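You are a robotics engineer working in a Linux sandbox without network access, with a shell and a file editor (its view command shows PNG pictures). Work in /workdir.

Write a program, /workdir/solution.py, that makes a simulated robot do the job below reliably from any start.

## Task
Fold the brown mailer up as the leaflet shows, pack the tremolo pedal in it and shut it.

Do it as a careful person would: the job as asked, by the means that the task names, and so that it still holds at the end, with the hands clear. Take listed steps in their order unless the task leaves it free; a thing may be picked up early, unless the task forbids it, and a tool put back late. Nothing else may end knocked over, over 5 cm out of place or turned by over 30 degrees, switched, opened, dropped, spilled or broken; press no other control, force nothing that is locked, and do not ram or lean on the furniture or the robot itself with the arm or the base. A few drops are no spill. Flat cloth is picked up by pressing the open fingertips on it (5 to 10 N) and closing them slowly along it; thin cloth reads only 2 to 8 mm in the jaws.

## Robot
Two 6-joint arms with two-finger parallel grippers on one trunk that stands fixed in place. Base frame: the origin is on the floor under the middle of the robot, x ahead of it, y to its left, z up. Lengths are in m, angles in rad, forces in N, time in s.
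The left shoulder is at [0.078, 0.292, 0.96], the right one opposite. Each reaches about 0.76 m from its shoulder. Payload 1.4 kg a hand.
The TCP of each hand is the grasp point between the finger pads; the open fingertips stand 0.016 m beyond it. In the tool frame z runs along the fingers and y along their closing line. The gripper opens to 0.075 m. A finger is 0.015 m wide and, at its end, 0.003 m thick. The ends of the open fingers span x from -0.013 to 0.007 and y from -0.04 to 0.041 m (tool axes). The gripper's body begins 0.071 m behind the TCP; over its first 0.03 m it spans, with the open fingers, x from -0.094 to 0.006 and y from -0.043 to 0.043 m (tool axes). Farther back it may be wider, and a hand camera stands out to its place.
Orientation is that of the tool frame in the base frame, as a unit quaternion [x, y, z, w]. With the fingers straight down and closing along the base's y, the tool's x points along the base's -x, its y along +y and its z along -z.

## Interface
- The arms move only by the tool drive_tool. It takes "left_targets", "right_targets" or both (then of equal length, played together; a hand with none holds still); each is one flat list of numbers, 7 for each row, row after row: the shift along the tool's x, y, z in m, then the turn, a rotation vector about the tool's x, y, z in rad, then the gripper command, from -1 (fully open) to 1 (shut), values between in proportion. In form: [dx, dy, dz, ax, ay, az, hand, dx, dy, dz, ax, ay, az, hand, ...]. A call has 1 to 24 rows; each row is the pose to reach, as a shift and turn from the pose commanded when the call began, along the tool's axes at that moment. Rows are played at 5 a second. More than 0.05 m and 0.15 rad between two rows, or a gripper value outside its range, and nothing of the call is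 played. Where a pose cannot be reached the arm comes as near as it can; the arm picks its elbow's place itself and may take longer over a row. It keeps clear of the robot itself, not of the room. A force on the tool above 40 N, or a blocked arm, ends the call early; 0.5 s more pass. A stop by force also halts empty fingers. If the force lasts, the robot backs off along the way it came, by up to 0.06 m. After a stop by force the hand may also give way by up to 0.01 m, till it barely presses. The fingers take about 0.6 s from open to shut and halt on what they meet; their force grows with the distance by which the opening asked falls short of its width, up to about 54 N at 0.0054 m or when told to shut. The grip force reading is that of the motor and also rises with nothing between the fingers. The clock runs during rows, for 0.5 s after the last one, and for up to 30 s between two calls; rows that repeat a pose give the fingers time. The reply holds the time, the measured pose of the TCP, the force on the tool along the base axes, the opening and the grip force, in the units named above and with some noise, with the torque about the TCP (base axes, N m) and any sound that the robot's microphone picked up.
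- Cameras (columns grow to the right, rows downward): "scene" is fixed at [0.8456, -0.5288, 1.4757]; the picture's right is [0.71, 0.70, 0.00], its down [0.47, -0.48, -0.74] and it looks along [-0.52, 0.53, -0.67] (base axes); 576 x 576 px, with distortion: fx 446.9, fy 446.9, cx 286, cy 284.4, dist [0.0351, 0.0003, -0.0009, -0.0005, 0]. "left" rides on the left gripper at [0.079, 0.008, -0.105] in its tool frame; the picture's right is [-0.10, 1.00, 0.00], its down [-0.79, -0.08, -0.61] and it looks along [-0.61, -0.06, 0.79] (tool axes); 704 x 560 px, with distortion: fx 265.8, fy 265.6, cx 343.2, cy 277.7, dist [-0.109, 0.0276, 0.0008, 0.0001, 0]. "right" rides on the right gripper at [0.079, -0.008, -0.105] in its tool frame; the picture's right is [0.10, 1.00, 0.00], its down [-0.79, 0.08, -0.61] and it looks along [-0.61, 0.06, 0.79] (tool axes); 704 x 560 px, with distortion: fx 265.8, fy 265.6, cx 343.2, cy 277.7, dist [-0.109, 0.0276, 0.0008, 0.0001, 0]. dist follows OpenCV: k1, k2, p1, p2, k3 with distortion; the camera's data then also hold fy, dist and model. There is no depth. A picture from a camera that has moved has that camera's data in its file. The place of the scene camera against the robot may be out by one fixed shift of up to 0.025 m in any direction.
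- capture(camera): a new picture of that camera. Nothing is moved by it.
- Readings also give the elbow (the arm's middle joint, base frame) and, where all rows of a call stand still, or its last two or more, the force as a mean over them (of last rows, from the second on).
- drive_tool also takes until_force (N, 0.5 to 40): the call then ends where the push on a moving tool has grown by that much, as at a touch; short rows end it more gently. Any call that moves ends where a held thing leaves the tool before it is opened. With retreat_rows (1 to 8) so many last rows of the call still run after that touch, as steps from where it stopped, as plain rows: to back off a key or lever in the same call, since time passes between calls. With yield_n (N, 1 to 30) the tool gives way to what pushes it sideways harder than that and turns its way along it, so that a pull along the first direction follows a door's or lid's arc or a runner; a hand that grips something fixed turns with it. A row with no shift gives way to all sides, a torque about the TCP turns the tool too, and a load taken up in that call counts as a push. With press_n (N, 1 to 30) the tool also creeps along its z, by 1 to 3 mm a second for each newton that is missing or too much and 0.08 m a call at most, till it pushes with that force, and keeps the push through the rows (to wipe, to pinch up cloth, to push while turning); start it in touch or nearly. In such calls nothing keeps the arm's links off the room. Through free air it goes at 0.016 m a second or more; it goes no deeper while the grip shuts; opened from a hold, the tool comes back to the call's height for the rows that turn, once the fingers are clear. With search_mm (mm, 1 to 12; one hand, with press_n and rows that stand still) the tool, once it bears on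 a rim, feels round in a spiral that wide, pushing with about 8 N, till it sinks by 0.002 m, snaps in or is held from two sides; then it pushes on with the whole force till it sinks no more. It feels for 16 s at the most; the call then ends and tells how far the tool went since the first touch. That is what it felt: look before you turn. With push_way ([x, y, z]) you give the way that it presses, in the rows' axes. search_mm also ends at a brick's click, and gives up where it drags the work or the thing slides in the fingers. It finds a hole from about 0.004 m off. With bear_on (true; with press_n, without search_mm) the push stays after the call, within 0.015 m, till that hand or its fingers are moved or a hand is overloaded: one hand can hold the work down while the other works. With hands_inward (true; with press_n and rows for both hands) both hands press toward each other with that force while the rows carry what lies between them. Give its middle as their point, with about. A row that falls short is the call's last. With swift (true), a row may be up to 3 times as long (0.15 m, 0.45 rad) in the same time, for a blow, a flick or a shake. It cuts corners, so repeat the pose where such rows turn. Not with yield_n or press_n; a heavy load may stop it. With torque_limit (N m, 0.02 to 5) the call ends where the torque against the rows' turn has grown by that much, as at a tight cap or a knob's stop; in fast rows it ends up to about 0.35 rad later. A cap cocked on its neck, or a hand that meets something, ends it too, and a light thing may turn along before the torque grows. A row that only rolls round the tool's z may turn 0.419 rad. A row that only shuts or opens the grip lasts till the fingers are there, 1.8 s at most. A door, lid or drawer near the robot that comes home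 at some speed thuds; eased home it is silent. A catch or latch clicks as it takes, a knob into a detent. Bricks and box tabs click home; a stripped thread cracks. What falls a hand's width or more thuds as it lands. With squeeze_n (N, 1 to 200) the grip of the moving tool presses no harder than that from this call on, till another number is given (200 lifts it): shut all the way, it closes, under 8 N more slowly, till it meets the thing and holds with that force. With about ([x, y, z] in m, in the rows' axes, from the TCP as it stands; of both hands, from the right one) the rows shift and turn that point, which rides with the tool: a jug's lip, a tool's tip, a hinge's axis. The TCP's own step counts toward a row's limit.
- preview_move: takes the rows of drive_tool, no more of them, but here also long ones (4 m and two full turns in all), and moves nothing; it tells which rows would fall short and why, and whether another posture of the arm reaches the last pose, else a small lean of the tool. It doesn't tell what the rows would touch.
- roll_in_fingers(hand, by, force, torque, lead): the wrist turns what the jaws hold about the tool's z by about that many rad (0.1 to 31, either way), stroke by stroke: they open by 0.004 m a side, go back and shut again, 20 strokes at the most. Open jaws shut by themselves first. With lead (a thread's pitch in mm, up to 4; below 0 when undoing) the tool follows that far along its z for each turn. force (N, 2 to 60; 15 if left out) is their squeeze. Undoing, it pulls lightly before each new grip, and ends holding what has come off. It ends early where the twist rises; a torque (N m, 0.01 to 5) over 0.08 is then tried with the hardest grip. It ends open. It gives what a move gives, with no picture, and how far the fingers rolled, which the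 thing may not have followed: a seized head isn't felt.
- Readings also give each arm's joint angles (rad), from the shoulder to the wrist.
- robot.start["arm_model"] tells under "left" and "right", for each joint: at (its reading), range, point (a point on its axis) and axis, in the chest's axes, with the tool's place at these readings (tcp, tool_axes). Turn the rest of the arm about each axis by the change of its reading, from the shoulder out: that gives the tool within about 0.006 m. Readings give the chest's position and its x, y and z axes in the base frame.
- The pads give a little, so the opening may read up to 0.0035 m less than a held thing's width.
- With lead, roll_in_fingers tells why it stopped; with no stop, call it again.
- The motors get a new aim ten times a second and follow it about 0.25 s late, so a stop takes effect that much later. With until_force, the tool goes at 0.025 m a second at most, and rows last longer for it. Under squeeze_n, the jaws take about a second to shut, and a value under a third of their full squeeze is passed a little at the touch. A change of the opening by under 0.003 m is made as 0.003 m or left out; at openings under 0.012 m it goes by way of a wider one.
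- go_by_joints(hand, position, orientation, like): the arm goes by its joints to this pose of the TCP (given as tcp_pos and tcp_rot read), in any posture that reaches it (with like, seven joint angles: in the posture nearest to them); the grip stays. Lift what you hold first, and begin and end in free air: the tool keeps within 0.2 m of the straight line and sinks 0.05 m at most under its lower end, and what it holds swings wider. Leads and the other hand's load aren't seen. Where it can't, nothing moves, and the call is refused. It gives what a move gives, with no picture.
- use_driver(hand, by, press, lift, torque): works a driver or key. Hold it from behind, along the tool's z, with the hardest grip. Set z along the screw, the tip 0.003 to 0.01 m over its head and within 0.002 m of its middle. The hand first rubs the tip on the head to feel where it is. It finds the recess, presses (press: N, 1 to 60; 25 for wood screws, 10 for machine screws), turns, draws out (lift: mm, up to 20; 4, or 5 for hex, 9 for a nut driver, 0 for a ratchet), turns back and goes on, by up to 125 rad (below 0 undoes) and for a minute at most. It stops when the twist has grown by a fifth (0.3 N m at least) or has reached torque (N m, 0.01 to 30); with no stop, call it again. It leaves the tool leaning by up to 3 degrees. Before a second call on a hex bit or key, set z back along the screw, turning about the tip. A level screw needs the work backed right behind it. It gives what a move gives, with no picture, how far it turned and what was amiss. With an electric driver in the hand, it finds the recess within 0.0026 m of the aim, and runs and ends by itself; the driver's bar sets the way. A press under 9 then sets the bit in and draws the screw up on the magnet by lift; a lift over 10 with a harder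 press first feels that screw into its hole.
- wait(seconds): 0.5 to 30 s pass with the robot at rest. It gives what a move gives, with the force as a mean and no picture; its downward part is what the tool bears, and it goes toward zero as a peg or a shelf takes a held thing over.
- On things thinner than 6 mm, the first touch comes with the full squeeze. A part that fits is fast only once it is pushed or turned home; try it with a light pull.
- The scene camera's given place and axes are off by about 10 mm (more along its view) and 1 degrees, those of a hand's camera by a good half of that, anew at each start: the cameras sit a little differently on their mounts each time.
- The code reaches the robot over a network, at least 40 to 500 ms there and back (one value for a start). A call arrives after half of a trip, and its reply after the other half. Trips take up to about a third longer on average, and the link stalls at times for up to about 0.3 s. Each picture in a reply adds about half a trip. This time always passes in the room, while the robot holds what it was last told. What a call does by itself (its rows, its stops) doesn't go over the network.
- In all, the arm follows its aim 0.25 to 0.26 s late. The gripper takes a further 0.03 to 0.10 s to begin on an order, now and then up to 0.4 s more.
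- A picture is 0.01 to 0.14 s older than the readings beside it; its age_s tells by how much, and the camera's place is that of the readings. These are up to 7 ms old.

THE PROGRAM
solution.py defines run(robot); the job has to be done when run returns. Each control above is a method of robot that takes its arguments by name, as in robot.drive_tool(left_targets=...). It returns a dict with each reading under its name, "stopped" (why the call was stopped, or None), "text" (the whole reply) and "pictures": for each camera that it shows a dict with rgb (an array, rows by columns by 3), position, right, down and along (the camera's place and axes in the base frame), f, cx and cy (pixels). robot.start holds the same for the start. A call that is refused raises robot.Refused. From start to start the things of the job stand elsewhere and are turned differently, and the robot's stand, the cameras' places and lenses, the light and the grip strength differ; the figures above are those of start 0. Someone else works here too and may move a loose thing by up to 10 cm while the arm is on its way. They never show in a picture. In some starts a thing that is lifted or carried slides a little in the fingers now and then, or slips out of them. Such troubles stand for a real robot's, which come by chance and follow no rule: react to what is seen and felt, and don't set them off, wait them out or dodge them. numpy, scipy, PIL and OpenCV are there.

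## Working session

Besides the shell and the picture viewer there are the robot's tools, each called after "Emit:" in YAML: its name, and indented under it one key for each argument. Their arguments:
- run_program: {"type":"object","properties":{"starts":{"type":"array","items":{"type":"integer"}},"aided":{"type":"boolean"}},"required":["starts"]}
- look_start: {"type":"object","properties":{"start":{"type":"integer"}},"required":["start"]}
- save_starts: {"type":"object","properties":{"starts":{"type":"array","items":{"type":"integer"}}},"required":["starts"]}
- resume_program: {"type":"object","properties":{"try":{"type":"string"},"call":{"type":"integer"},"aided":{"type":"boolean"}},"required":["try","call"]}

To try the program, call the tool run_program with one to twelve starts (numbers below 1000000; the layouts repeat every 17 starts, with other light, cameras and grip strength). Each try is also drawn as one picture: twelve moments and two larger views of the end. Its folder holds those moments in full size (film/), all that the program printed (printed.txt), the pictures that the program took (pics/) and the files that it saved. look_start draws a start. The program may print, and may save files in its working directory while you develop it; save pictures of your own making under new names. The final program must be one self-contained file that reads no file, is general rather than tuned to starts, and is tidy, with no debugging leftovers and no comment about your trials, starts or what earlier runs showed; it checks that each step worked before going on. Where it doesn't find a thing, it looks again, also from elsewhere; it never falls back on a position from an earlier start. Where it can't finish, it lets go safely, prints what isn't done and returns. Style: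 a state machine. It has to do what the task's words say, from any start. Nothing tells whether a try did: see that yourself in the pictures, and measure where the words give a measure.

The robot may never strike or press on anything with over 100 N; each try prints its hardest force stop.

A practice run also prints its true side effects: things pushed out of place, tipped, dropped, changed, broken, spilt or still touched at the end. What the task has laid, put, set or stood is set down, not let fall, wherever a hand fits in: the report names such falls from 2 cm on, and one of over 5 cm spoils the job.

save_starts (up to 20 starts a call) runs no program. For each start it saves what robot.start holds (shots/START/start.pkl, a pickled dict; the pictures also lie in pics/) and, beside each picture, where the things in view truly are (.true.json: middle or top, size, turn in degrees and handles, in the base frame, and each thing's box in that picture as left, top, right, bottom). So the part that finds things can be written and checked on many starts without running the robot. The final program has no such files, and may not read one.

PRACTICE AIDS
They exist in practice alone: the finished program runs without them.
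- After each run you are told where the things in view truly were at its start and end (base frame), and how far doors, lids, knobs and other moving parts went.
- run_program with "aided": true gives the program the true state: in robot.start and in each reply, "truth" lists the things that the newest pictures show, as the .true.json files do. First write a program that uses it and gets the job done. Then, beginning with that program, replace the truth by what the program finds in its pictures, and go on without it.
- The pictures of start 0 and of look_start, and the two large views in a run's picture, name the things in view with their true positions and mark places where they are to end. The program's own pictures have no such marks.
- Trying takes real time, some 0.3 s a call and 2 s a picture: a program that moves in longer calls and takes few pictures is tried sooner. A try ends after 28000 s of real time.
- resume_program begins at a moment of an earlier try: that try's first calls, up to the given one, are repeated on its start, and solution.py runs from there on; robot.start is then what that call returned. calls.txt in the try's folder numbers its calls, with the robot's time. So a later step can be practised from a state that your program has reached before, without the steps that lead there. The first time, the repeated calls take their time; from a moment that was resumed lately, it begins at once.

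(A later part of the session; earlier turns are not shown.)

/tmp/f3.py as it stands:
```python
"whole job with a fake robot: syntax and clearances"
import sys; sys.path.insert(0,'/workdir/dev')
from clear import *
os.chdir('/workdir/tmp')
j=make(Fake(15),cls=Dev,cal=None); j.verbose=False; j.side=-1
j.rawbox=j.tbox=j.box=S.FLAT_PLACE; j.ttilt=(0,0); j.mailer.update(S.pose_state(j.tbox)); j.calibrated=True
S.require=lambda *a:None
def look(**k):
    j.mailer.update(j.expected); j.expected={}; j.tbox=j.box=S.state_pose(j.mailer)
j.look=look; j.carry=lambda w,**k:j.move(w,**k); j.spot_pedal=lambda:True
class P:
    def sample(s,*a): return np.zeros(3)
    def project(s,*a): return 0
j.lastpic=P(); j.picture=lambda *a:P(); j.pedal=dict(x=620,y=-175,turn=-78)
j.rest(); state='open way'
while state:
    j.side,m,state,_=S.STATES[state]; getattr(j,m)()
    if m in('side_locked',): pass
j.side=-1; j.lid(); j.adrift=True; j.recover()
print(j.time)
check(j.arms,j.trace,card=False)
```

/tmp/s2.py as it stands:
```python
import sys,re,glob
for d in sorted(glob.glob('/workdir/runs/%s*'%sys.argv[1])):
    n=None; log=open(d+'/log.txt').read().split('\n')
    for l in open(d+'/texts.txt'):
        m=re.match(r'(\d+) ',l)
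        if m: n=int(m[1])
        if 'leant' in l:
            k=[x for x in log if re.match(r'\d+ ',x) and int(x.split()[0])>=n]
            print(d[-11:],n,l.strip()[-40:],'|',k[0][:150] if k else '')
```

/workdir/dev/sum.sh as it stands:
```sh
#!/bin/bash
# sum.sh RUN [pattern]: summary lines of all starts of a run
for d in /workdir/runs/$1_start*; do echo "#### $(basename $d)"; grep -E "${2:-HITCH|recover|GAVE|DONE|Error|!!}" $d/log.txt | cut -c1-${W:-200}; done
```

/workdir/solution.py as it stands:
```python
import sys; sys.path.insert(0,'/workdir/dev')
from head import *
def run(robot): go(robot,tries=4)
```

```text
truly, at the end (base frame, m): brown mailer left wall top middle [0.426, 0.097, 0.8], turned to 80.6 degrees (shut 90.0, open 0.0); brown mailer right wall top middle [0.414, -0.063, 0.8], turned to 80.5 degrees (shut 90.0, open 0.0); brown mailer left outer wall middle [0.426, 0.1, 0.771], turned to 89.6 degrees (shut 90.0, open 0.0); brown mailer right outer wall middle [0.413, -0.067, 0.771], turned to 89.6 degrees (shut 90.0, open 0.0); brown mailer left inner wall middle [0.426, 0.093, 0.772], turned to 98.6 degrees (shut 90.0, open 0.0); brown mailer left front ear middle [0.399, 0.099, 0.769], turned to 89.4 degrees (shut 90.0, open 0.0); brown mailer right inner wall middle [0.414, -0.06, 0.772], turned to 98.7 degrees (shut 90.0, open 0.0); brown mailer right lid wing middle [0.416, -0.055, 0.776], turned to 90.5 degrees (shut 90.0, open 0.0); brown mailer lid middle [0.42, 0.017, 0.797], turned to 91.5 degrees (shut 90.0, open 0.0); brown mailer back wall middle [0.465, 0.013, 0.771], turned to 91.3 degrees (shut 90.0, open 0.0); brown mailer tuck flap middle [0.376, 0.02, 0.77], turned to 88.0 degrees (shut 90.0, open 0.0); brown mailer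 front wall middle [0.373, 0.02, 0.77], turned to 89.1 degrees (shut 90.0, open 0.0); mailer leaflet middle [0.624, 0.351, 0.873], turned -57.0 degrees; green mini plug middle [0.655, -0.027, 0.754], turned -45.0 degrees; green mini plug middle [0.68, -0.052, 0.754], turned -45.0 degrees; yellow mini plug middle [0.704, -0.076, 0.754], turned -45.0 degrees
truly, parts that move: brown mailer lid turns from 90 (shut) to 0 (open) degrees: -0 at the start, -7 to 91.5 on the way, 91.5 at the end; brown mailer tuck flap turns from 90 (shut) to 0 (open) degrees: -0 at the start, -0.5 to 126.1 on the way, 88 at the end; brown mailer back wall turns from 90 (shut) to 0 (open) degrees: -0 at the start, -0.1 to 148.1 on the way, 91.3 at the end; brown mailer right lid wing turns from 90 (shut) to 0 (open) degrees: 0 at the start, -1.9 to 138.2 on the way, 90.5 at the end; brown mailer left lid wing turns from 90 (shut) to 0 (open) degrees: 0 at the start, -9 to 136 on the way, 90.2 at the end; brown mailer right back ear turns from 90 (shut) to 0 (open) degrees: 0 at the start, -33.1 to 164.4 on the way, 89.4 at the end; brown mailer left back ear turns from 90 (shut) to 0 (open) degrees: 0 at the start, -33.1 to 168.2 on the way, 89.4 at the end; brown mailer right outer wall turns from 90 (shut) to 0 (open) degrees: -0 at the start, -0.1 to 90.5 on the way, 89.6 at the end

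start 90: the program ran to its end; ended at 988 s after 404 calls; force stops 0; side effects: none; picture: runs/098_start90/film.png
truly, at the start (base frame, m): brown mailer middle [0.411, 0.191, 0.741], turned -114.0 degrees; tremolo pedal middle [0.455, -0.17, 0.756], turned 24.0 degrees; brown mailer inside top [0.415, 0.189, 0.743], turned -114.0 degrees; brown mailer front wall middle [0.342, 0.221, 0.741], turned to 0.0 degrees (shut 90.0, open 0.0); brown mailer left front ear middle [0.384, 0.312, 0.741], turned to -0.0 degrees (shut 90.0, open 0.0); brown mailer right front ear middle [0.303, 0.129, 0.741], turned to -0.0 degrees (shut 90.0, open 0.0); brown mailer left outer wall middle [0.457, 0.294, 0.741], turned to -0.0 degrees (shut 90.0, open 0.0); brown mailer right outer wall middle [0.366, 0.088, 0.741], turned to -0.0 degrees (shut 90.0, open 0.0); brown mailer left wall top middle [0.47, 0.324, 0.741], turned to -0.0 degrees (shut 90.0, open 0.0); brown mailer back wall middle [0.481, 0.161, 0.741], turned to -0.0 degrees (shut 90.0, open 0.0); brown mailer right wall top middle [0.353, 0.058, 0.741], turned to -0.0 degrees (shut 90.0, open 0.0); brown mailer left inner wall middle [0.482, 0.353, 0.741], turned to -0.0 degrees (shut 90.0, open 0.0); brown mailer left back ear middle [0.519, 0.253, 0.741], turned to 0.0 degrees (shut 90.0, open 0.0); brown mailer right inner wall middle [0.341, 0.03, 0.741], turned to -0.0 degrees (shut 90.0, open 0.0); brown mailer right back ear middle [0.439, 0.07, 0.741], turned to 0.0 degrees (shut 90.0, open 0.0); tremolo rate knob middle [0.431, -0.181, 0.777], turned to 140.0 degrees (shut 0.0, open 270.0)
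truly, at the end (base frame, m): brown mailer left wall top middle [0.431, 0.099, 0.8], turned to 82.3 degrees (shut 90.0, open 0.0); brown mailer right wall top middle [0.408, -0.059, 0.8], turned to 81.2 degrees (shut 90.0, open 0.0); brown mailer left outer wall middle [0.431, 0.103, 0.771], turned to 89.6 degrees (shut 90.0, open 0.0); brown mailer right outer wall middle [0.408, -0.063, 0.771], turned to 89.6 degrees (shut 90.0, open 0.0); brown mailer left inner wall middle [0.43, 0.096, 0.772], turned to 96.9 degrees (shut 90.0, open 0.0); brown mailer right inner wall middle [0.409, -0.056, 0.772], turned to 98.0 degrees (shut 90.0, open 0.0); brown mailer right lid wing middle [0.411, -0.051, 0.777], turned to 90.2 degrees (shut 90.0, open 0.0); brown mailer lid middle [0.42, 0.02, 0.797], turned to 91.4 degrees (shut 90.0, open 0.0); brown mailer back wall middle [0.465, 0.014, 0.771], turned to 91.3 degrees (shut 90.0, open 0.0); brown mailer tuck flap middle [0.376, 0.026, 0.77], turned to 88.2 degrees (shut 90.0, open 0.0); brown mailer front wall middle [0.373, 0.027, 0.77], turned to 89.1 degrees (shut 90.0, open 0.0); green mini plug middle [0.594, -0.232, 0.754], turned -90.0 degrees; green mini plug middle [0.594, -0.268, 0.754], turned -90.0 degrees; yellow mini plug middle [0.594, -0.302, 0.754], turned -90.0 degrees; yellow mini plug middle [0.594, -0.338, 0.754], turned -90.0 degrees; red mini plug middle [0.594, -0.372, 0.754], turned -90.0 degrees
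truly, parts that move: brown mailer front wall turns from 90 (shut) to 0 (open) degrees: 0 at the start, 0 to 147.3 on the way, 89.1 at the end; brown mailer left front ear turns from 90 (shut) to 0 (open) degrees: -0 at the start, -29.5 to 162.7 on the way, 89.4 at the end; brown mailer right front ear turns from 90 (shut) to 0 (open) degrees: -0 at the start, -29.5 to 162.2 on the way, 89.4 at the end; brown mailer left outer wall turns from 90 (shut) to 0 (open) degrees: -0 at the start, -0.1 to 90.5 on the way, 89.6 at the end; brown mailer right outer wall turns from 90 (shut) to 0 (open) degrees: -0 at the start, -0.1 to 90.5 on the way, 89.6 at the end; brown mailer left wall top turns from 90 (shut) to 0 (open) degrees: -0 at the start, -0.7 to 98.9 on the way, 82.3 at the end; brown mailer back wall turns from 90 (shut) to 0 (open) degrees: -0 at the start, -0 to 147.3 on the way, 91.3 at the end; brown mailer right wall top turns from 90 (shut) to 0 (open) degrees: -0 at the start, -0.4 to 98.4 on the way, 81.2 at the end

start 91: the program ran to its end; ended at 1079 s after 430 calls; force stops 0; side effects: none; picture: runs/098_start91/film.png
truly, at the start (base frame, m): brown mailer middle [0.429, 0.17, 0.741], turned -67.0 degrees; tremolo pedal middle [0.464, -0.172, 0.756], turned 69.0 degrees; brown mailer inside top [0.433, 0.172, 0.743], turned -67.0 degrees; brown mailer front wall middle [0.36, 0.14, 0.741], turned to 0.0 degrees (shut 90.0, open 0.0); brown mailer left front ear middle [0.322, 0.232, 0.741], turned to -0.0 degrees (shut 90.0, open 0.0); brown mailer left outer wall middle [0.385, 0.273, 0.741], turned to -0.0 degrees (shut 90.0, open 0.0); brown mailer right front ear middle [0.401, 0.049, 0.741], turned to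 -0.0 degrees (shut 90.0, open 0.0); brown mailer left wall top middle [0.372, 0.303, 0.741], turned to -0.0 degrees (shut 90.0, open 0.0); brown mailer left inner wall middle [0.359, 0.332, 0.741], turned to -0.0 degrees (shut 90.0, open 0.0); brown mailer back wall middle [0.499, 0.2, 0.741], turned to -0.0 degrees (shut 90.0, open 0.0); brown mailer right outer wall middle [0.474, 0.067, 0.741], turned to -0.0 degrees (shut 90.0, open 0.0); brown mailer left back ear middle [0.457, 0.291, 0.741], turned to 0.0 degrees (shut 90.0, open 0.0); tremolo rate knob middle [0.455, -0.196, 0.777], turned to 140.0 degrees (shut 0.0, open 270.0); brown mailer right wall top middle [0.487, 0.037, 0.741], turned to -0.0 degrees (shut 90.0, open 0.0); brown mailer right back ear middle [0.537, 0.108, 0.741], turned to 0.0 degrees (shut 90.0, open 0.0); brown mailer right inner wall middle [0.5, 0.008, 0.741], turned to -0.0 degrees (shut 90.0, open 0.0)
truly, at the end (base frame, m): brown mailer middle [0.437, 0.007, 0.741], turned -97.0 degrees; brown mailer left wall top middle [0.447, 0.086, 0.8], turned to 83.8 degrees (shut 90.0, open 0.0); brown mailer right wall top middle [0.427, -0.073, 0.8], turned to 81.9 degrees (shut 90.0, open 0.0); brown mailer left outer wall middle [0.448, 0.089, 0.771], turned to 89.5 degrees (shut 90.0, open 0.0); brown mailer right outer wall middle [0.427, -0.076, 0.771], turned to 89.6 degrees (shut 90.0, open 0.0); brown mailer left inner wall middle [0.447, 0.082, 0.772], turned to 95.4 degrees (shut 90.0, open 0.0); brown mailer left lid wing middle [0.448, 0.078, 0.777], turned to 90.5 degrees (shut 90.0, open 0.0); brown mailer right inner wall middle [0.428, -0.069, 0.772], turned to 97.3 degrees (shut 90.0, open 0.0); brown mailer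 right lid wing middle [0.43, -0.065, 0.777], turned to 90.2 degrees (shut 90.0, open 0.0); brown mailer left front ear middle [0.421, 0.089, 0.769], turned to 89.4 degrees (shut 90.0, open 0.0); brown mailer lid middle [0.438, 0.007, 0.797], turned to 91.4 degrees (shut 90.0, open 0.0); brown mailer back wall middle [0.483, 0.001, 0.771], turned to 91.2 degrees (shut 90.0, open 0.0); brown mailer tuck flap middle [0.394, 0.012, 0.77], turned to 88.1 degrees (shut 90.0, open 0.0); brown mailer front wall middle [0.391, 0.012, 0.77], turned to 89.2 degrees (shut 90.0, open 0.0); green mini plug middle [0.594, -0.232, 0.754], turned -90.0 degrees; green mini plug middle [0.594, -0.268, 0.754], turned -90.0 degrees
truly, parts that move: brown mailer front wall turns from 90 (shut) to 0 (open) degrees: 0 at the start, 0 to 147.9 on the way, 89.2 at the end; brown mailer left front ear turns from 90 (shut) to 0 (open) degrees: -0 at the start, -32.4 to 163.5 on the way, 89.4 at the end; brown mailer left outer wall turns from 90 (shut) to 0 (open) degrees: -0 at the start, -0.1 to 90.6 on the way, 89.5 at the end; brown mailer right front ear turns from 90 (shut) to 0 (open) degrees: -0 at the start, -32.4 to 163.1 on the way, 89.4 at the end; brown mailer left wall top turns from 90 (shut) to 0 (open) degrees: -0 at the start, -0.6 to 98.8 on the way, 83.8 at the end; brown mailer left inner wall turns from 90 (shut) to 0 (open) degrees: -0 at the start, -0 to 111.3 on the way, 95.4 at the end; brown mailer back wall turns from 90 (shut) to 0 (open) degrees: -0 at the start, -0 to 147.5 on the way, 91.2 at the end; brown mailer right outer wall turns from 90 (shut) to 0 (open) degrees: -0 at the start, -0.1 to 90.5 on the way, 89.6 at the end

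start 93: the program ran to its end; ended at 804 s after 375 calls; force stops 0; side effects: none; picture: runs/098_start93/film.png
truly, at the start (base frame, m): brown mailer middle [0.331, 0.025, 0.741], turned -62.0 degrees; tremolo pedal middle [0.61, -0.123, 0.756], turned 150.0 degrees; brown mailer inside top [0.335, 0.027, 0.743], turned -62.0 degrees; brown mailer right inner wall middle [0.415, -0.13, 0.741], turned to -0.0 degrees (shut 90.0, open 0.0); brown mailer right front ear middle [0.314, -0.098, 0.741], turned to -0.0 degrees (shut 90.0, open 0.0); brown mailer right wall top middle [0.4, -0.102, 0.741], turned to -0.0 degrees (shut 90.0, open 0.0); brown mailer right outer wall middle [0.385, -0.074, 0.741], turned to -0.0 degrees (shut 90.0, open 0.0); brown mailer left outer wall middle [0.278, 0.124, 0.741], turned to -0.0 degrees (shut 90.0, open 0.0); brown mailer left wall top middle [0.262, 0.152, 0.741], turned to -0.0 degrees (shut 90.0, open 0.0); brown mailer left back ear middle [0.349, 0.148, 0.741], turned to 0.0 degrees (shut 90.0, open 0.0); brown mailer left inner wall middle [0.247, 0.18, 0.741], turned to -0.0 degrees (shut 90.0, open 0.0); brown mailer left front ear middle [0.219, 0.078, 0.741], turned to -0.0 degrees (shut 90.0, open 0.0); brown mailer left lid wing middle [0.418, 0.178, 0.741], turned to 0.0 degrees (shut 90.0, open 0.0); brown mailer back wall middle [0.398, 0.061, 0.741], turned to -0.0 degrees (shut 90.0, open 0.0); brown mailer right back ear middle [0.444, -0.028, 0.741], turned to 0.0 degrees (shut 90.0, open 0.0); brown mailer front wall middle [0.265, -0.011, 0.741], turned to 0.0 degrees (shut 90.0, open 0.0)
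truly, at the end (base frame, m): brown mailer left wall top middle [0.433, 0.103, 0.8], turned to 82.7 degrees (shut 90.0, open 0.0); brown mailer right wall top middle [0.421, -0.057, 0.8], turned to 81.6 degrees (shut 90.0, open 0.0); brown mailer left outer wall middle [0.433, 0.107, 0.771], turned to 89.6 degrees (shut 90.0, open 0.0); brown mailer right outer wall middle [0.421, -0.06, 0.771], turned to 89.6 degrees (shut 90.0, open 0.0); brown mailer left inner wall middle [0.432, 0.099, 0.772], turned to 96.6 degrees (shut 90.0, open 0.0); brown mailer right inner wall middle [0.421, -0.053, 0.772], turned to 97.6 degrees (shut 90.0, open 0.0); brown mailer right lid wing middle [0.423, -0.048, 0.777], turned to 90.4 degrees (shut 90.0, open 0.0); brown mailer lid middle [0.427, 0.023, 0.798], turned to 91.2 degrees (shut 90.0, open 0.0); brown mailer back wall middle [0.473, 0.02, 0.771], turned to 91.2 degrees (shut 90.0, open 0.0); brown mailer tuck flap middle [0.383, 0.027, 0.77], turned to 88.4 degrees (shut 90.0, open 0.0); brown mailer front wall middle [0.38, 0.027, 0.77], turned to 89.2 degrees (shut 90.0, open 0.0); mailer leaflet middle [0.686, 0.312, 0.873], turned -29.0 degrees; green mini plug middle [0.726, -0.098, 0.754], turned -45.0 degrees; green mini plug middle [0.751, -0.123, 0.754], turned -45.0 degrees; yellow mini plug middle [0.775, -0.147, 0.754], turned -45.0 degrees; yellow mini plug middle [0.8, -0.173, 0.754], turned -45.0 degrees
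truly, parts that move: brown mailer right inner wall turns from 90 (shut) to 0 (open) degrees: -0 at the start, -0 to 112.1 on the way, 97.6 at the end; brown mailer right front ear turns from 90 (shut) to 0 (open) degrees: -0 at the start, -34 to 162.7 on the way, 89.4 at the end; brown mailer right wall top turns from 90 (shut) to 0 (open) degrees: -0 at the start, -0.6 to 98.9 on the way, 81.6 at the end; brown mailer right outer wall turns from 90 (shut) to 0 (open) degrees: -0 at the start, -0.1 to 90.4 on the way, 89.6 at the end; brown mailer left outer wall turns from 90 (shut) to 0 (open) degrees: -0 at the start, -0.2 to 90.5 on the way, 89.6 at the end; brown mailer left wall top turns from 90 (shut) to 0 (open) degrees: -0 at the start, -0.5 to 90.8 on the way, 82.7 at the end; brown mailer left back ear turns from 90 (shut) to 0 (open) degrees: 0 at the start, -34.2 to 167.9 on the way, 89.4 at the end; brown mailer left inner wall turns from 90 (shut) to 0 (open) degrees: -0 at the start, -0 to 111.8 on the way, 96.6 at the end

start 95: the program ran to its end; ended at 1050 s after 446 calls; force stops 0; side effects: none; picture: runs/098_start95/film.png
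truly, at the start (base frame, m): brown mailer middle [0.306, 0.101, 0.741], turned -16.0 degrees; tremolo pedal middle [0.53, -0.048, 0.756], turned 173.0 degrees; brown mailer inside top [0.307, 0.105, 0.743], turned -16.0 degrees; brown mailer back wall middle [0.327, 0.174, 0.741], turned to -0.0 degrees (shut 90.0, open 0.0); brown mailer lid middle [0.347, 0.245, 0.741], turned to -0.0 degrees (shut 90.0, open 0.0); brown mailer right lid wing middle [0.436, 0.219, 0.741], turned to 0.0 degrees (shut 90.0, open 0.0); brown mailer right back ear middle [0.423, 0.145, 0.741], turned to 0.0 degrees (shut 90.0, open 0.0); brown mailer left lid wing middle [0.257, 0.27, 0.741], turned to 0.0 degrees (shut 90.0, open 0.0); brown mailer tuck flap middle [0.366, 0.312, 0.741], turned to -0.0 degrees (shut 90.0, open 0.0); brown mailer left back ear middle [0.23, 0.199, 0.741], turned to 0.0 degrees (shut 90.0, open 0.0); brown mailer right outer wall middle [0.415, 0.071, 0.741], turned to -0.0 degrees (shut 90.0, open 0.0); brown mailer left outer wall middle [0.198, 0.131, 0.741], turned to -0.0 degrees (shut 90.0, open 0.0); brown mailer right wall top middle [0.446, 0.062, 0.741], turned to -0.0 degrees (shut 90.0, open 0.0); brown mailer front wall middle [0.286, 0.029, 0.741], turned to 0.0 degrees (shut 90.0, open 0.0); brown mailer left wall top middle [0.167, 0.14, 0.741], turned to -0.0 degrees (shut 90.0, open 0.0); brown mailer right inner wall middle [0.476, 0.053, 0.741], turned to -0.0 degrees (shut 90.0, open 0.0)
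truly, at the end (base frame, m): brown mailer left wall top middle [0.442, 0.094, 0.8], turned to 81.6 degrees (shut 90.0, open 0.0); brown mailer right wall top middle [0.424, -0.065, 0.8], turned to 85.2 degrees (shut 90.0, open 0.0); brown mailer left outer wall middle [0.443, 0.098, 0.771], turned to 89.6 degrees (shut 90.0, open 0.0); brown mailer right outer wall middle [0.424, -0.068, 0.771], turned to 89.5 degrees (shut 90.0, open 0.0); brown mailer left inner wall middle [0.442, 0.09, 0.772], turned to 97.6 degrees (shut 90.0, open 0.0); brown mailer left lid wing middle [0.443, 0.086, 0.776], turned to 90.3 degrees (shut 90.0, open 0.0); brown mailer right inner wall middle [0.424, -0.061, 0.772], turned to 94.1 degrees (shut 90.0, open 0.0); brown mailer right lid wing middle [0.426, -0.057, 0.776], turned to 90.2 degrees (shut 90.0, open 0.0); brown mailer left front ear middle [0.416, 0.097, 0.769], turned to 89.4 degrees (shut 90.0, open 0.0); brown mailer lid middle [0.433, 0.015, 0.797], turned to 91.5 degrees (shut 90.0, open 0.0); brown mailer back wall middle [0.479, 0.009, 0.771], turned to 91.3 degrees (shut 90.0, open 0.0); brown mailer tuck flap middle [0.389, 0.02, 0.77], turned to 88.1 degrees (shut 90.0, open 0.0); brown mailer front wall middle [0.386, 0.02, 0.77], turned to 89.1 degrees (shut 90.0, open 0.0); mailer leaflet middle [0.623, 0.35, 0.873], turned -43.0 degrees; green mini plug middle [0.69, -0.062, 0.754], turned -45.0 degrees; green mini plug middle [0.716, -0.088, 0.754], turned -45.0 degrees
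truly, parts that move: brown mailer back wall turns from 90 (shut) to 0 (open) degrees: -0 at the start, -0 to 148.3 on the way, 91.3 at the end; brown mailer lid turns from 90 (shut) to 0 (open) degrees: -0 at the start, -8 to 91.5 on the way, 91.5 at the end; brown mailer right lid wing turns from 90 (shut) to 0 (open) degrees: 0 at the start, -3 to 138.2 on the way, 90.2 at the end; brown mailer right back ear turns from 90 (shut) to 0 (open) degrees: 0 at the start, -34 to 170.2 on the way, 89.4 at the end; brown mailer left lid wing turns from 90 (shut) to 0 (open) degrees: 0 at the start, -8.7 to 137.6 on the way, 90.3 at the end; brown mailer tuck flap turns from 90 (shut) to 0 (open) degrees: -0 at the start, -1.1 to 130.5 on the way, 88.1 at the end; brown mailer left back ear turns from 90 (shut) to 0 (open) degrees: 0 at the start, -34 to 168.1 on the way, 89.4 at the end; brown mailer right outer wall turns from 90 (shut) to 0 (open) degrees: -0 at the start, -0.1 to 90.6 on the way, 89.5 at the end

start 100: the program ran to its end; ended at 764 s after 321 calls; force stops 0; side effects: none; picture: runs/098_start100/film.png
truly, at the start (base frame, m): brown mailer middle [0.38, 0.055, 0.741], turned -80.0 degrees; tremolo pedal middle [0.605, -0.161, 0.756], turned 73.0 degrees; brown mailer inside top [0.384, 0.055, 0.743], turned -80.0 degrees; brown mailer right front ear middle [0.324, -0.056, 0.741], turned to -0.0 degrees (shut 90.0, open 0.0); brown mailer right inner wall middle [0.41, -0.119, 0.741], turned to -0.0 degrees (shut 90.0, open 0.0); brown mailer right wall top middle [0.404, -0.088, 0.741], turned to -0.0 degrees (shut 90.0, open 0.0); brown mailer right outer wall middle [0.399, -0.056, 0.741], turned to -0.0 degrees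 (shut 90.0, open 0.0); brown mailer left front ear middle [0.29, 0.141, 0.741], turned to -0.0 degrees (shut 90.0, open 0.0); brown mailer front wall middle [0.306, 0.042, 0.741], turned to 0.0 degrees (shut 90.0, open 0.0); brown mailer left outer wall middle [0.361, 0.166, 0.741], turned to -0.0 degrees (shut 90.0, open 0.0); brown mailer left wall top middle [0.355, 0.198, 0.741], turned to -0.0 degrees (shut 90.0, open 0.0); brown mailer right back ear middle [0.469, -0.031, 0.741], turned to 0.0 degrees (shut 90.0, open 0.0); brown mailer left inner wall middle [0.35, 0.229, 0.741], turned to -0.0 degrees (shut 90.0, open 0.0); brown mailer left back ear middle [0.436, 0.166, 0.741], turned to 0.0 degrees (shut 90.0, open 0.0); brown mailer back wall middle [0.454, 0.068, 0.741], turned to -0.0 degrees (shut 90.0, open 0.0); brown mailer right lid wing middle [0.542, -0.011, 0.741], turned to 0.0 degrees (shut 90.0, open 0.0)
truly, at the end (base frame, m): brown mailer left wall top middle [0.446, 0.098, 0.8], turned to 84.5 degrees (shut 90.0, open 0.0); brown mailer right wall top middle [0.422, -0.06, 0.8], turned to 81.2 degrees (shut 90.0, open 0.0); brown mailer left outer wall middle [0.446, 0.102, 0.771], turned to 89.5 degrees (shut 90.0, open 0.0); brown mailer right outer wall middle [0.421, -0.064, 0.771], turned to 89.6 degrees (shut 90.0, open 0.0); brown mailer left inner wall middle [0.445, 0.095, 0.772], turned to 94.7 degrees (shut 90.0, open 0.0); brown mailer right inner wall middle [0.422, -0.056, 0.772], turned to 98.0 degrees (shut 90.0, open 0.0); brown mailer right lid wing middle [0.425, -0.052, 0.776], turned to 90.3 degrees (shut 90.0, open 0.0); brown mailer lid middle [0.434, 0.019, 0.797], turned to 91.5 degrees (shut 90.0, open 0.0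); brown mailer back wall middle [0.479, 0.012, 0.771], turned to 91.3 degrees (shut 90.0, open 0.0); brown mailer tuck flap middle [0.39, 0.026, 0.77], turned to 88.1 degrees (shut 90.0, open 0.0); brown mailer front wall middle [0.387, 0.026, 0.77], turned to 89.1 degrees (shut 90.0, open 0.0); mailer leaflet middle [0.678, 0.336, 0.873], turned -55.0 degrees; green mini plug middle [0.761, -0.133, 0.754], turned -45.0 degrees; green mini plug middle [0.786, -0.158, 0.754], turned -45.0 degrees; yellow mini plug middle [0.81, -0.182, 0.754], turned -45.0 degrees; yellow mini plug middle [0.836, -0.208, 0.754], turned -45.0 degrees
truly, parts that move: brown mailer right front ear turns from 90 (shut) to 0 (open) degrees: -0 at the start, -29.3 to 162.5 on the way, 89.4 at the end; brown mailer right inner wall turns from 90 (shut) to 0 (open) degrees: -0 at the start, -0 to 108.3 on the way, 98 at the end; brown mailer right wall top turns from 90 (shut) to 0 (open) degrees: -0 at the start, -0.4 to 99 on the way, 81.2 at the end; brown mailer right outer wall turns from 90 (shut) to 0 (open) degrees: -0 at the start, -0 to 90.5 on the way, 89.6 at the end; brown mailer left front ear turns from 90 (shut) to 0 (open) degrees: -0 at the start, -29.3 to 162.7 on the way, 89.4 at the end; brown mailer front wall turns from 90 (shut) to 0 (open) degrees: 0 at the start, 0 to 147.3 on the way, 89.1 at the end; brown mailer left outer wall turns from 90 (shut) to 0 (open) degrees: -0 at the start, -0 to 90.6 on the way, 89.5 at the end; brown mailer left wall top turns from 90 (shut) to 0 (open) degrees: -0 at the start, -0.3 to 98.9 on the way, 84.5 at the end

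start 112: the program ran to its end; ended at 882 s after 432 calls; force stops 0; side effects: none; picture: runs/098_start112/film.png
truly, at the start (base frame, m): brown mailer middle [0.306, 0.101, 0.741], turned -16.0 degrees; tremolo pedal middle [0.53, -0.048, 0.756], turned 173.0 degrees; brown mailer inside top [0.307, 0.105, 0.743], turned -16.0 degrees; brown mailer lid middle [0.347, 0.245, 0.741], turned to -0.0 degrees (shut 90.0, open 0.0); brown mailer back wall middle [0.327, 0.174, 0.741], turned to -0.0 degrees (shut 90.0, open 0.0); brown mailer left lid wing middle [0.257, 0.27, 0.741], turned to 0.0 degrees (shut 90.0, open 0.0); brown mailer tuck flap middle [0.365, 0.312, 0.741], turned to -0.0 degrees (shut 90.0, open 0.0); brown mailer right lid wing middle [0.436, 0.22, 0.741], turned to 0.0 degrees (shut 90.0, open 0.0); brown mailer left back ear middle [0.23, 0.199, 0.741], turned to 0.0 degrees (shut 90.0, open 0.0); brown mailer right back ear middle [0.422, 0.145, 0.741], turned to 0.0 degrees (shut 90.0, open 0.0); brown mailer left outer wall middle [0.198, 0.131, 0.741], turned to -0.0 degrees (shut 90.0, open 0.0); brown mailer right outer wall middle [0.415, 0.071, 0.741], turned to -0.0 degrees (shut 90.0, open 0.0); brown mailer left wall top middle [0.167, 0.14, 0.741], turned to -0.0 degrees (shut 90.0, open 0.0); brown mailer right wall top middle [0.446, 0.062, 0.741], turned to -0.0 degrees (shut 90.0, open 0.0); brown mailer front wall middle [0.286, 0.029, 0.741], turned to 0.0 degrees (shut 90.0, open 0.0); brown mailer left inner wall middle [0.136, 0.149, 0.741], turned to -0.0 degrees (shut 90.0, open 0.0)
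truly, at the end (base frame, m): brown mailer right wall top middle [0.418, -0.064, 0.8], turned to 83.7 degrees (shut 90.0, open 0.0); brown mailer left wall top middle [0.439, 0.095, 0.8], turned to 79.4 degrees (shut 90.0, open 0.0); brown mailer right outer wall middle [0.418, -0.067, 0.771], turned to 89.5 degrees (shut 90.0, open 0.0); brown mailer left outer wall middle [0.439, 0.099, 0.771], turned to 89.6 degrees (shut 90.0, open 0.0); brown mailer right inner wall middle [0.419, -0.06, 0.772], turned to 95.6 degrees (shut 90.0, open 0.0); brown mailer right lid wing middle [0.421, -0.056, 0.777], turned to 90.2 degrees (shut 90.0, open 0.0); brown mailer left inner wall middle [0.438, 0.092, 0.773], turned to 99.8 degrees (shut 90.0, open 0.0); brown mailer left lid wing middle [0.439, 0.087, 0.777], turned to 90.3 degrees (shut 90.0, open 0.0); brown mailer lid middle [0.429, 0.016, 0.797], turned to 91.3 degrees (shut 90.0, open 0.0); brown mailer back wall middle [0.474, 0.01, 0.771], turned to 91.3 degrees (shut 90.0, open 0.0); brown mailer tuck flap middle [0.385, 0.022, 0.77], turned to 88.2 degrees (shut 90.0, open 0.0); brown mailer front wall middle [0.382, 0.022, 0.77], turned to 89.1 degrees (shut 90.0, open 0.0); mailer leaflet middle [0.623, 0.351, 0.873], turned -43.0 degrees; green mini plug middle [0.69, -0.062, 0.754], turned -45.0 degrees; green mini plug middle [0.716, -0.088, 0.754], turned -45.0 degrees; yellow mini plug middle [0.74, -0.112, 0.754], turned -45.0 degrees
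truly, parts that move: brown mailer lid turns from 90 (shut) to 0 (open) degrees: -0 at the start, -7.6 to 91.5 on the way, 91.3 at the end; brown mailer back wall turns from 90 (shut) to 0 (open) degrees: -0 at the start, -0 to 147.7 on the way, 91.3 at the end; brown mailer left lid wing turns from 90 (shut) to 0 (open) degrees: 0 at the start, -7.7 to 136.4 on the way, 90.3 at the end; brown mailer tuck flap turns from 90 (shut) to 0 (open) degrees: -0 at the start, -1.5 to 132 on the way, 88.2 at the end; brown mailer right lid wing turns from 90 (shut) to 0 (open) degrees: 0 at the start, -4.3 to 136.5 on the way, 90.2 at the end; brown mailer left back ear turns from 90 (shut) to 0 (open) degrees: 0 at the start, -31.1 to 167.1 on the way, 89.4 at the end; brown mailer right back ear turns from 90 (shut) to 0 (open) degrees: 0 at the start, -31.1 to 162.1 on the way, 89.4 at the end; brown mailer left outer wall turns from 90 (shut) to 0 (open) degrees: -0 at the start, -0.2 to 90.5 on the way, 89.6 at the end
```

```bash
cd /workdir; W=210 dev/sum.sh 098 "HITCH|recover|GAVE|DONE|Error|in box|FAILED" | head -80; python3 /tmp/s2.py 098 | head -60
```

```text
#### 098_start100
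   in box False 0.00 true [179.0, -180.0, 16.0] (164, 0)
   in box True 0.35 true [0.0, 0.0, 19.0] (178, 0)
DONE
#### 098_start112
   in box False 0.09 true [198.0, -192.0, 16.0] (-78, 0)
   in box True 0.40 true [-0.0, 2.0, 19.0] (-3, 0)
!!!! HITCH lid the lid did not stay shut
== recovered call 405 t=855 wall=2553 L91 B91 lw90 T88 rw90 lbe89 rbe89 lo90 ro90 lt79 rt84 F89 li100 rfe89 ri96 lfe89
!!!! HITCH lid the lid stands half open
== recovered call 414 t=864 wall=2570 L91 B91 lw90 T88 rw90 lbe89 rbe89 lo90 ro90 lt79 rt84 F89 li100 rfe89 ri96 lfe89
!!!! HITCH lid the lid stands half open
== recovered call 423 t=873 wall=2586 L91 B91 lw90 T88 rw90 lbe89 rbe89 lo90 ro90 lt79 rt84 F89 li100 rfe89 ri96 lfe89
!!!! HITCH lid the lid stands half open
== recovered call 432 t=882 wall=2602 L91 B91 lw90 T88 rw90 lbe89 rbe89 lo90 ro90 lt79 rt84 F89 li100 rfe89 ri96 lfe89
GAVE UP
#### 098_start80
   in box False 0.06 true [195.0, -207.0, 16.0] (-78, 0)
   in box True 0.49 true [0.0, -5.0, 19.0] (-3, 0)
DONE
#### 098_start84
   in box False 0.01 true [194.0, -198.0, 16.0] (-78, 0)
   in box True 0.40 true [-1.0, -3.0, 19.0] (-3, 0)
DONE
#### 098_start85
   in box False 0.01 true [198.0, -199.0, 16.0] (102, 0)
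   in box True 0.51 true [-1.0, -2.0, 19.0] (177, 0)
DONE
#### 098_start86
   in box False 0.01 true [193.0, -196.0, 16.0] (-82, 0)
   in box True 0.37 true [1.0, 1.0, 19.0] (-3, 0)
DONE
#### 098_start87
   in box False 0.08 true [200.0, -193.0, 16.0] (103, 0)
   in box True 0.45 true [0.0, -2.0, 19.0] (177, 0)
DONE
#### 098_start88
   in box False 0.02 true [194.0, -197.0, 16.0] (102, 0)
   in box True 0.41 true [-0.0, 1.0, 19.0] (177, 0)
DONE
#### 098_start90
   in box False 0.07 true [183.0, -179.0, 16.0] (102, 0)
   in box True 0.45 true [-2.0, -3.0, 19.0] (178, 0)
DONE
#### 098_start91
   look#22 FAILED 157 0.53
!!!! HITCH left side up the mailer was not found
== recovered call 299 t=753 wall=2132 F90 lfe94 lo26 rfe89 lt48 li5 B89 ro90 lbe97 rt82 rbe89 ri97 lw-3
   in box False 0.07 true [198.0, -165.0, 16.0] (102, 0)
!!!! HITCH pack pedal the pedal is not in the hand
== recovered call 349 t=872 wall=2477 F90 lfe89 lo90 rfe89 lt84 li95 B91 ro90 lbe89 rt82 rbe89 ri97 lw-3
   in box False 0.06 true [275.0, -160.0, 16.0] (102, 0)
   in box True 0.44 true [5.0, -1.0, 19.0] (176, 0)
DONE
#### 098_start93
   in box False 0.07 true [191.0, -215.0, 16.0] (-77, 0)
   in box True 0.44 true [1.0, -2.0, 19.0] (-3, 0)
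DONE
#### 098_start95
   in box False 0.12 true [192.0, -196.0, 16.0] (-78, 0)
   in box True 0.35 true [4.0, 6.0, 19.0] (-4, 0)
!!!! HITCH lid the lid did not stay shut
== recovered call 386 t=889 wall=2634 B91 L92 rw90 rbe89 lw90 T88 lbe89 ro90 lo90 rt85 F89 lt82 ri94 rfe89 li98 lfe89
!!!! HITCH lid the lid did not stay shut
== recovered call 406 t=942 wall=2737 B91 L92 rw90 rbe89 lw90 T88 lbe89 ro90 lo90 rt85 F89 lt82 ri94 rfe89 li98 lfe89
!!!! HITCH lid the lid did not stay shut
== recovered call 426 t=996 wall=2842 B91 L92 rw90 rbe89 lw90 T88 lbe89 ro90 lo90 rt85 F89 lt82 ri94 rfe89 li98 lfe89
!!!! HITCH lid the lid did not stay shut
== recovered call 446 t=1050 wall=2950 B91 L92 rw90 rbe89 lw90 T88 lbe89 ro90 lo90 rt85 F89 lt82 ri94 rfe89 li98 lfe89
GAVE UP
```

```bash
cd /workdir; cat dev/install.sh; python3 /tmp/f3.py; wc -l dev/src/*.py; ls runs | tail -15
```

```text
#!/bin/bash
cd /workdir; python3 - <<'P'
import glob
open('/workdir/solution.py','w').write('\n\n'.join(open(f).read() for f in sorted(glob.glob('/workdir/dev/src/*.py'))))
P
python3 -c "import ast;ast.parse(open('/workdir/solution.py').read())"; wc solution.py; md5sum solution.py
668.6000000000003
9 lift_wing l.f11 leaflet -2; l.plate leaflet -4
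15 start_back l.plate leaflet -11; l.m5 leaflet -12
16 start_back l.m5 leaflet -9; l.plate leaflet -11
17 raise_back l.plate leaflet -7
20 raise_back l.plate leaflet -7; l.m5 leaflet -16
121 fold_ear l.plate leaflet -2; l.m5 leaflet -8
122 fold_ear l.plate leaflet -0; l.m5 leaflet -5
210 fold_tuck L.plate R.f11 11
216 close_lid cmd L.plate R.f11 8
  423 dev/src/a_base.py
  226 dev/src/b_sight.py
  182 dev/src/b_teyes.py
  124 dev/src/c_handling.py
  362 dev/src/d_folding.py
  250 dev/src/e_job.py
 1567 total
097_start77
097_start78
097_start79
098_start100
098_start112
098_start80
098_start84
098_start85
098_start86
098_start87
098_start88
098_start90
098_start91
098_start93
098_start95
```

```bash
cd /workdir; cat dev/src/e_job.py
```

```text
# ---------------------------------------------------------------- the state machine

class Job(Folding):
    """One method for each state. It does its step, checks the outcome, and raises Hitch if that is wrong."""

    def survey(self):
        self.calibrate(VIEWS[0:1] + VIEWS[3:6:2] + VIEWS[8:])

    def full_survey(self):
        self.calibrate(VIEWS)

    def clear_pedal(self):
        picture = self.find_pedal()
        if in_the_way(self.pedal):
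            self.take_pedal()
            self.park_pedal(picture)
            self.find_pedal()
            require(not in_the_way(self.pedal), "the pedal still lies in the way")

    def place_blank(self):
        self.look()
        for slides in range(11):
            if near(self.box, FLAT_PLACE, 6 + slides, 2 + 0.3 * slides):
                return
            self.slide_blank()
            self.rest()
            self.look()
        raise Hitch("the blank would not slide into place")

    def measure(self):
        self.calibrate(VIEWS)
        require(near(self.box, FLAT_PLACE, 20, 6), "the blank is not in its place")

    def open_way(self):
        wing = "wing", self.side
        if self.mailer["back"] < 15:
            require(near(self.box, FLAT_PLACE, 20, 6), "the blank is not in its place")
        if self.mailer[wing] < 15 and self.mailer["back"] < 15:
            self.expected = {wing: 27}
            self.lift_wing()
            self.look()
            require(self.mailer[wing] > 15, "the wing did not come up")

    def back_wall(self):
        if self.mailer["back"] < 22:
            self.expected = {"back": 32, ("wing", self.side): 28}
            self.start_back()
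            self.look()
            require(self.mailer["back"] >= 22, "the lid did not come up")
        for _ in range(3):
            if self.mailer["back"] < 68:
                self.expected = {"back": 88, ("back ear", LEFT): -15, ("back ear", RIGHT): -15}
                self.raise_back()
                self.look()
        self.move(hold=[Way(force=[0, 0, 0]), Way([-30, 110, 60])])
        self.rest()
        self.look()
        require(self.mailer["back"] >= 62, "the back wall did not stay up")

    def start_front_wall(self):
        if self.mailer["front"] < 17:
            self.expected = {"front": 54, "back": min(self.mailer["back"], 74)}
            self.lift_front()
            self.rest()
            self.look()
            require(self.mailer["front"] >= 17, "the front wall did not come up")

    def front_wall(self):
        if self.mailer["front"] < 74:
            self.expected = {"front": 85, ("front ear", LEFT): -12, ("front ear", RIGHT): -12}
            self.raise_front()
            self.take_view((-30, -160, 110), tilt(40, 0, 90))
            self.look()
            require(self.mailer["front"] >= 74, "the front wall did not stay up")

    def ears(self):
        self.hold_front()
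        if self.mailer["wing", self.side] > 12:
            self.expected = {("wing", self.side): -4}
            self.flatten_wing()
            self.look()
        ears = dict.fromkeys((("front ear", self.side), ("back ear", self.side)), 91)
        self.expected = {**ears, "back": self.mailer["back"] - 8 * (not self.locked)}
        self.fold_ear(-1)
        self.fold_ear(1)
        self.set_ears()
        self.look()
        require(min(self.mailer[ear] for ear in ears) > 10, "an ear still sticks out")
        self.mailer.update(ears)

    def side_up(self):
        outer, top, inner = ((key, self.side) for key in ("outer", "top", "inner"))
        if self.mailer[outer] + self.mailer[top] < 30:
            self.hold_front(22)
            self.expected = {outer: 35, top: 36, inner: 18}
            self.raise_side()
            self.look()
            require(self.mailer[outer] + self.mailer[top] >= 30, "the side did not come up")

    def side_locked(self):
        outer, top, inner = ((key, self.side) for key in ("outer", "top", "inner"))
        self.hold_front()
        stands = self.mailer[outer] > 80 and self.mailer[top] + self.mailer[inner] > 160
        if self.mailer["back"] < 84 and not stands:
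            self.expected = {"back": 88}
            self.square_back()
            self.look()
        self.expected, self.clicked = {outer: 90, top: 85, inner: 95}, False
        if stands:
            self.move([Way([-20, -150, 110], tilt(0, -32), 30), Way([-20, -80, 85]), Way([-3, -80, 30])], step=15)
        else:
            self.roll_side()
        self.seat_side()
        require(self.clicked or stands, "the side did not click home")
        locked = {**self.expected, "front": 90, "back": 89, ("front ear", self.side): 90, ("back ear", self.side): 90}
        self.mailer.update(locked)
        self.locked.update(locked)
        self.expected = {}

    def change_hands(self):
        self.look()
        self.hold_front()
        self.release_front()
        self.move([Way([-20, -170, 115], tilt(38, 0, 90))], [Way([-30, 165, 110])], settle=1)
        self.look()

    def free_box(self):
        self.release_front()
        self.rest()
        self.look()

    def pack_pedal(self):
        if not self.pedal_in_box():
            picture = self.find_pedal()
            if not self.take_pedal():
                self.park_pedal(picture)
                require(self.take_pedal(), "the pedal cannot be taken in a way that suits the box")
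            self.lower_pedal()
            require(self.pedal_in_box(), "the pedal is not in the box")
        self.packed = True
        self.look()

    def wing(self):
        self.hold_front()
        self.expected = {("wing", self.side): 90}
        followed = self.fold_wing()
        self.look()
        require(followed and self.mailer["wing", self.side] > 70, "the wing did not stay in")

    def tuck(self):
        if self.mailer["tuck"] < 25:
            self.hold_front()
            self.expected = {"tuck": 40}
            self.bend_tuck()
            self.mailer["tuck"] = 40

    def lid(self):
        if self.lid_down(62):
            self.expected = {"lid": 90, "tuck": 90}
            self.press_lid()
        else:
            require(self.mailer["lid"] < 25, "the lid stands half open")
            self.hold_front()
            self.expected = {"lid": 90, "tuck": 90}
            self.fold_tuck()
            self.close_lid()
        self.rest()
        self.look()
        self.take_view((-10, -155, 80), tilt(52))      # from low down, where a small gap shows
        self.call("wait", seconds=4)
        self.expected = {"lid": 90}
        self.look()
        require(self.lid_down(84), "the lid did not stay shut")
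        self.rest()

    def lid_down(self, angle):
        """Whether the lid is down that far, with its tuck flap inside the front wall."""
        return self.mailer["lid"] > angle and self.mailer["lid"] + self.mailer["tuck"] > 157

    def withdraw(self):
        """Set down what is held, and draw both hands out of the mailer."""
        held, self.taken_from = self.taken_from, None
        if held and self.arms[RIGHT].opening > 38:
            self.side = RIGHT
            self.put_pedal(*held)
        self.box = self.station()
        for self.side in sorted((LEFT, RIGHT), key=lambda side: self.arms[side].row.force[2], reverse=True):
            T = self.to_box(self.work.row.goal)
            u, v, z = T[:3, 3] - np.clip(90 - T[2, 3], 0, 60) * T[:3, 2]
            self.move([Way(force=[0, 0, 0])], squeeze_n=200)
            width = max(self.work.row.width, (self.work.opening + 19) * (1 < self.work.opening < 36))
            self.move([Way(width=width), Way(), Way([u, v, z]), Way([np.clip(u, -60, 100), min(v, -175), max(z, 115)])],
                      step=15)
        self.rest()

    def recover(self):
        """Get the hands clear and see how the mailer stands; tells whether that worked."""
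        for _ in range(3):
            with suppress(Hitch, self.robot.Refused):
                self.withdraw()
                if self.calibrated:
                    self.look_around()
                return True
        return False


# Each state: the side that works in it, its method, the state that follows it, and the one after a hitch.
STATES = {
    "survey": (RIGHT, "survey", "clear pedal", "full survey"),
    "full survey": (RIGHT, "full_survey", "clear pedal", "full survey"),
    "clear pedal": (RIGHT, "clear_pedal", "place blank", "clear pedal"),
    "place blank": (RIGHT, "place_blank", "measure", "place blank"),
    "measure": (RIGHT, "measure", "open way", "place blank"),
    "open way": (LEFT, "open_way", "back wall", "place blank"),
    "back wall": (LEFT, "back_wall", "start front wall", "open way"),
    "start front wall": (RIGHT, "start_front_wall", "front wall", "start front wall"),
    "front wall": (RIGHT, "front_wall", "right ears", "start front wall"),
    "right ears": (RIGHT, "ears", "right side up", "right ears"),
    "right side up": (RIGHT, "side_up", "right side locked", "right side up"),
    "right side locked": (RIGHT, "side_locked", "change hands", "right side up"),
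    "change hands": (RIGHT, "change_hands", "left ears", "change hands"),
    "left ears": (LEFT, "ears", "left side up", "left ears"),
    "left side up": (LEFT, "side_up", "left side locked", "left side up"),
    "left side locked": (LEFT, "side_locked", "free box", "left side up"),
    "free box": (LEFT, "free_box", "pack pedal", "free box"),
    "pack pedal": (RIGHT, "pack_pedal", "left wing", "pack pedal"),
    "left wing": (LEFT, "wing", "free box again", "left wing"),
    "free box again": (LEFT, "free_box", "right wing", "free box again"),
    "right wing": (RIGHT, "wing", "tuck", "right wing"),
    "tuck": (RIGHT, "tuck", "lid", "tuck"),
    "lid": (RIGHT, "lid", None, "lid"),
}
TRIES = 4


def run(robot):
    job, state, hitches = Job(robot), "survey", Counter()
    while state:
        job.side, method, following, again = STATES[state]
        try:
            getattr(job, method)()
            state = following
        except (Hitch, robot.Refused) as hitch:
            print(f"{state}: {hitch}")
            hitches[state] += 1
            if not job.recover() or hitches[state] == TRIES:
                print("Not done:", ", ".join(list(STATES)[list(STATES).index(state):]))
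                return
            state = again
    print("The mailer is folded, packed and shut.")
```

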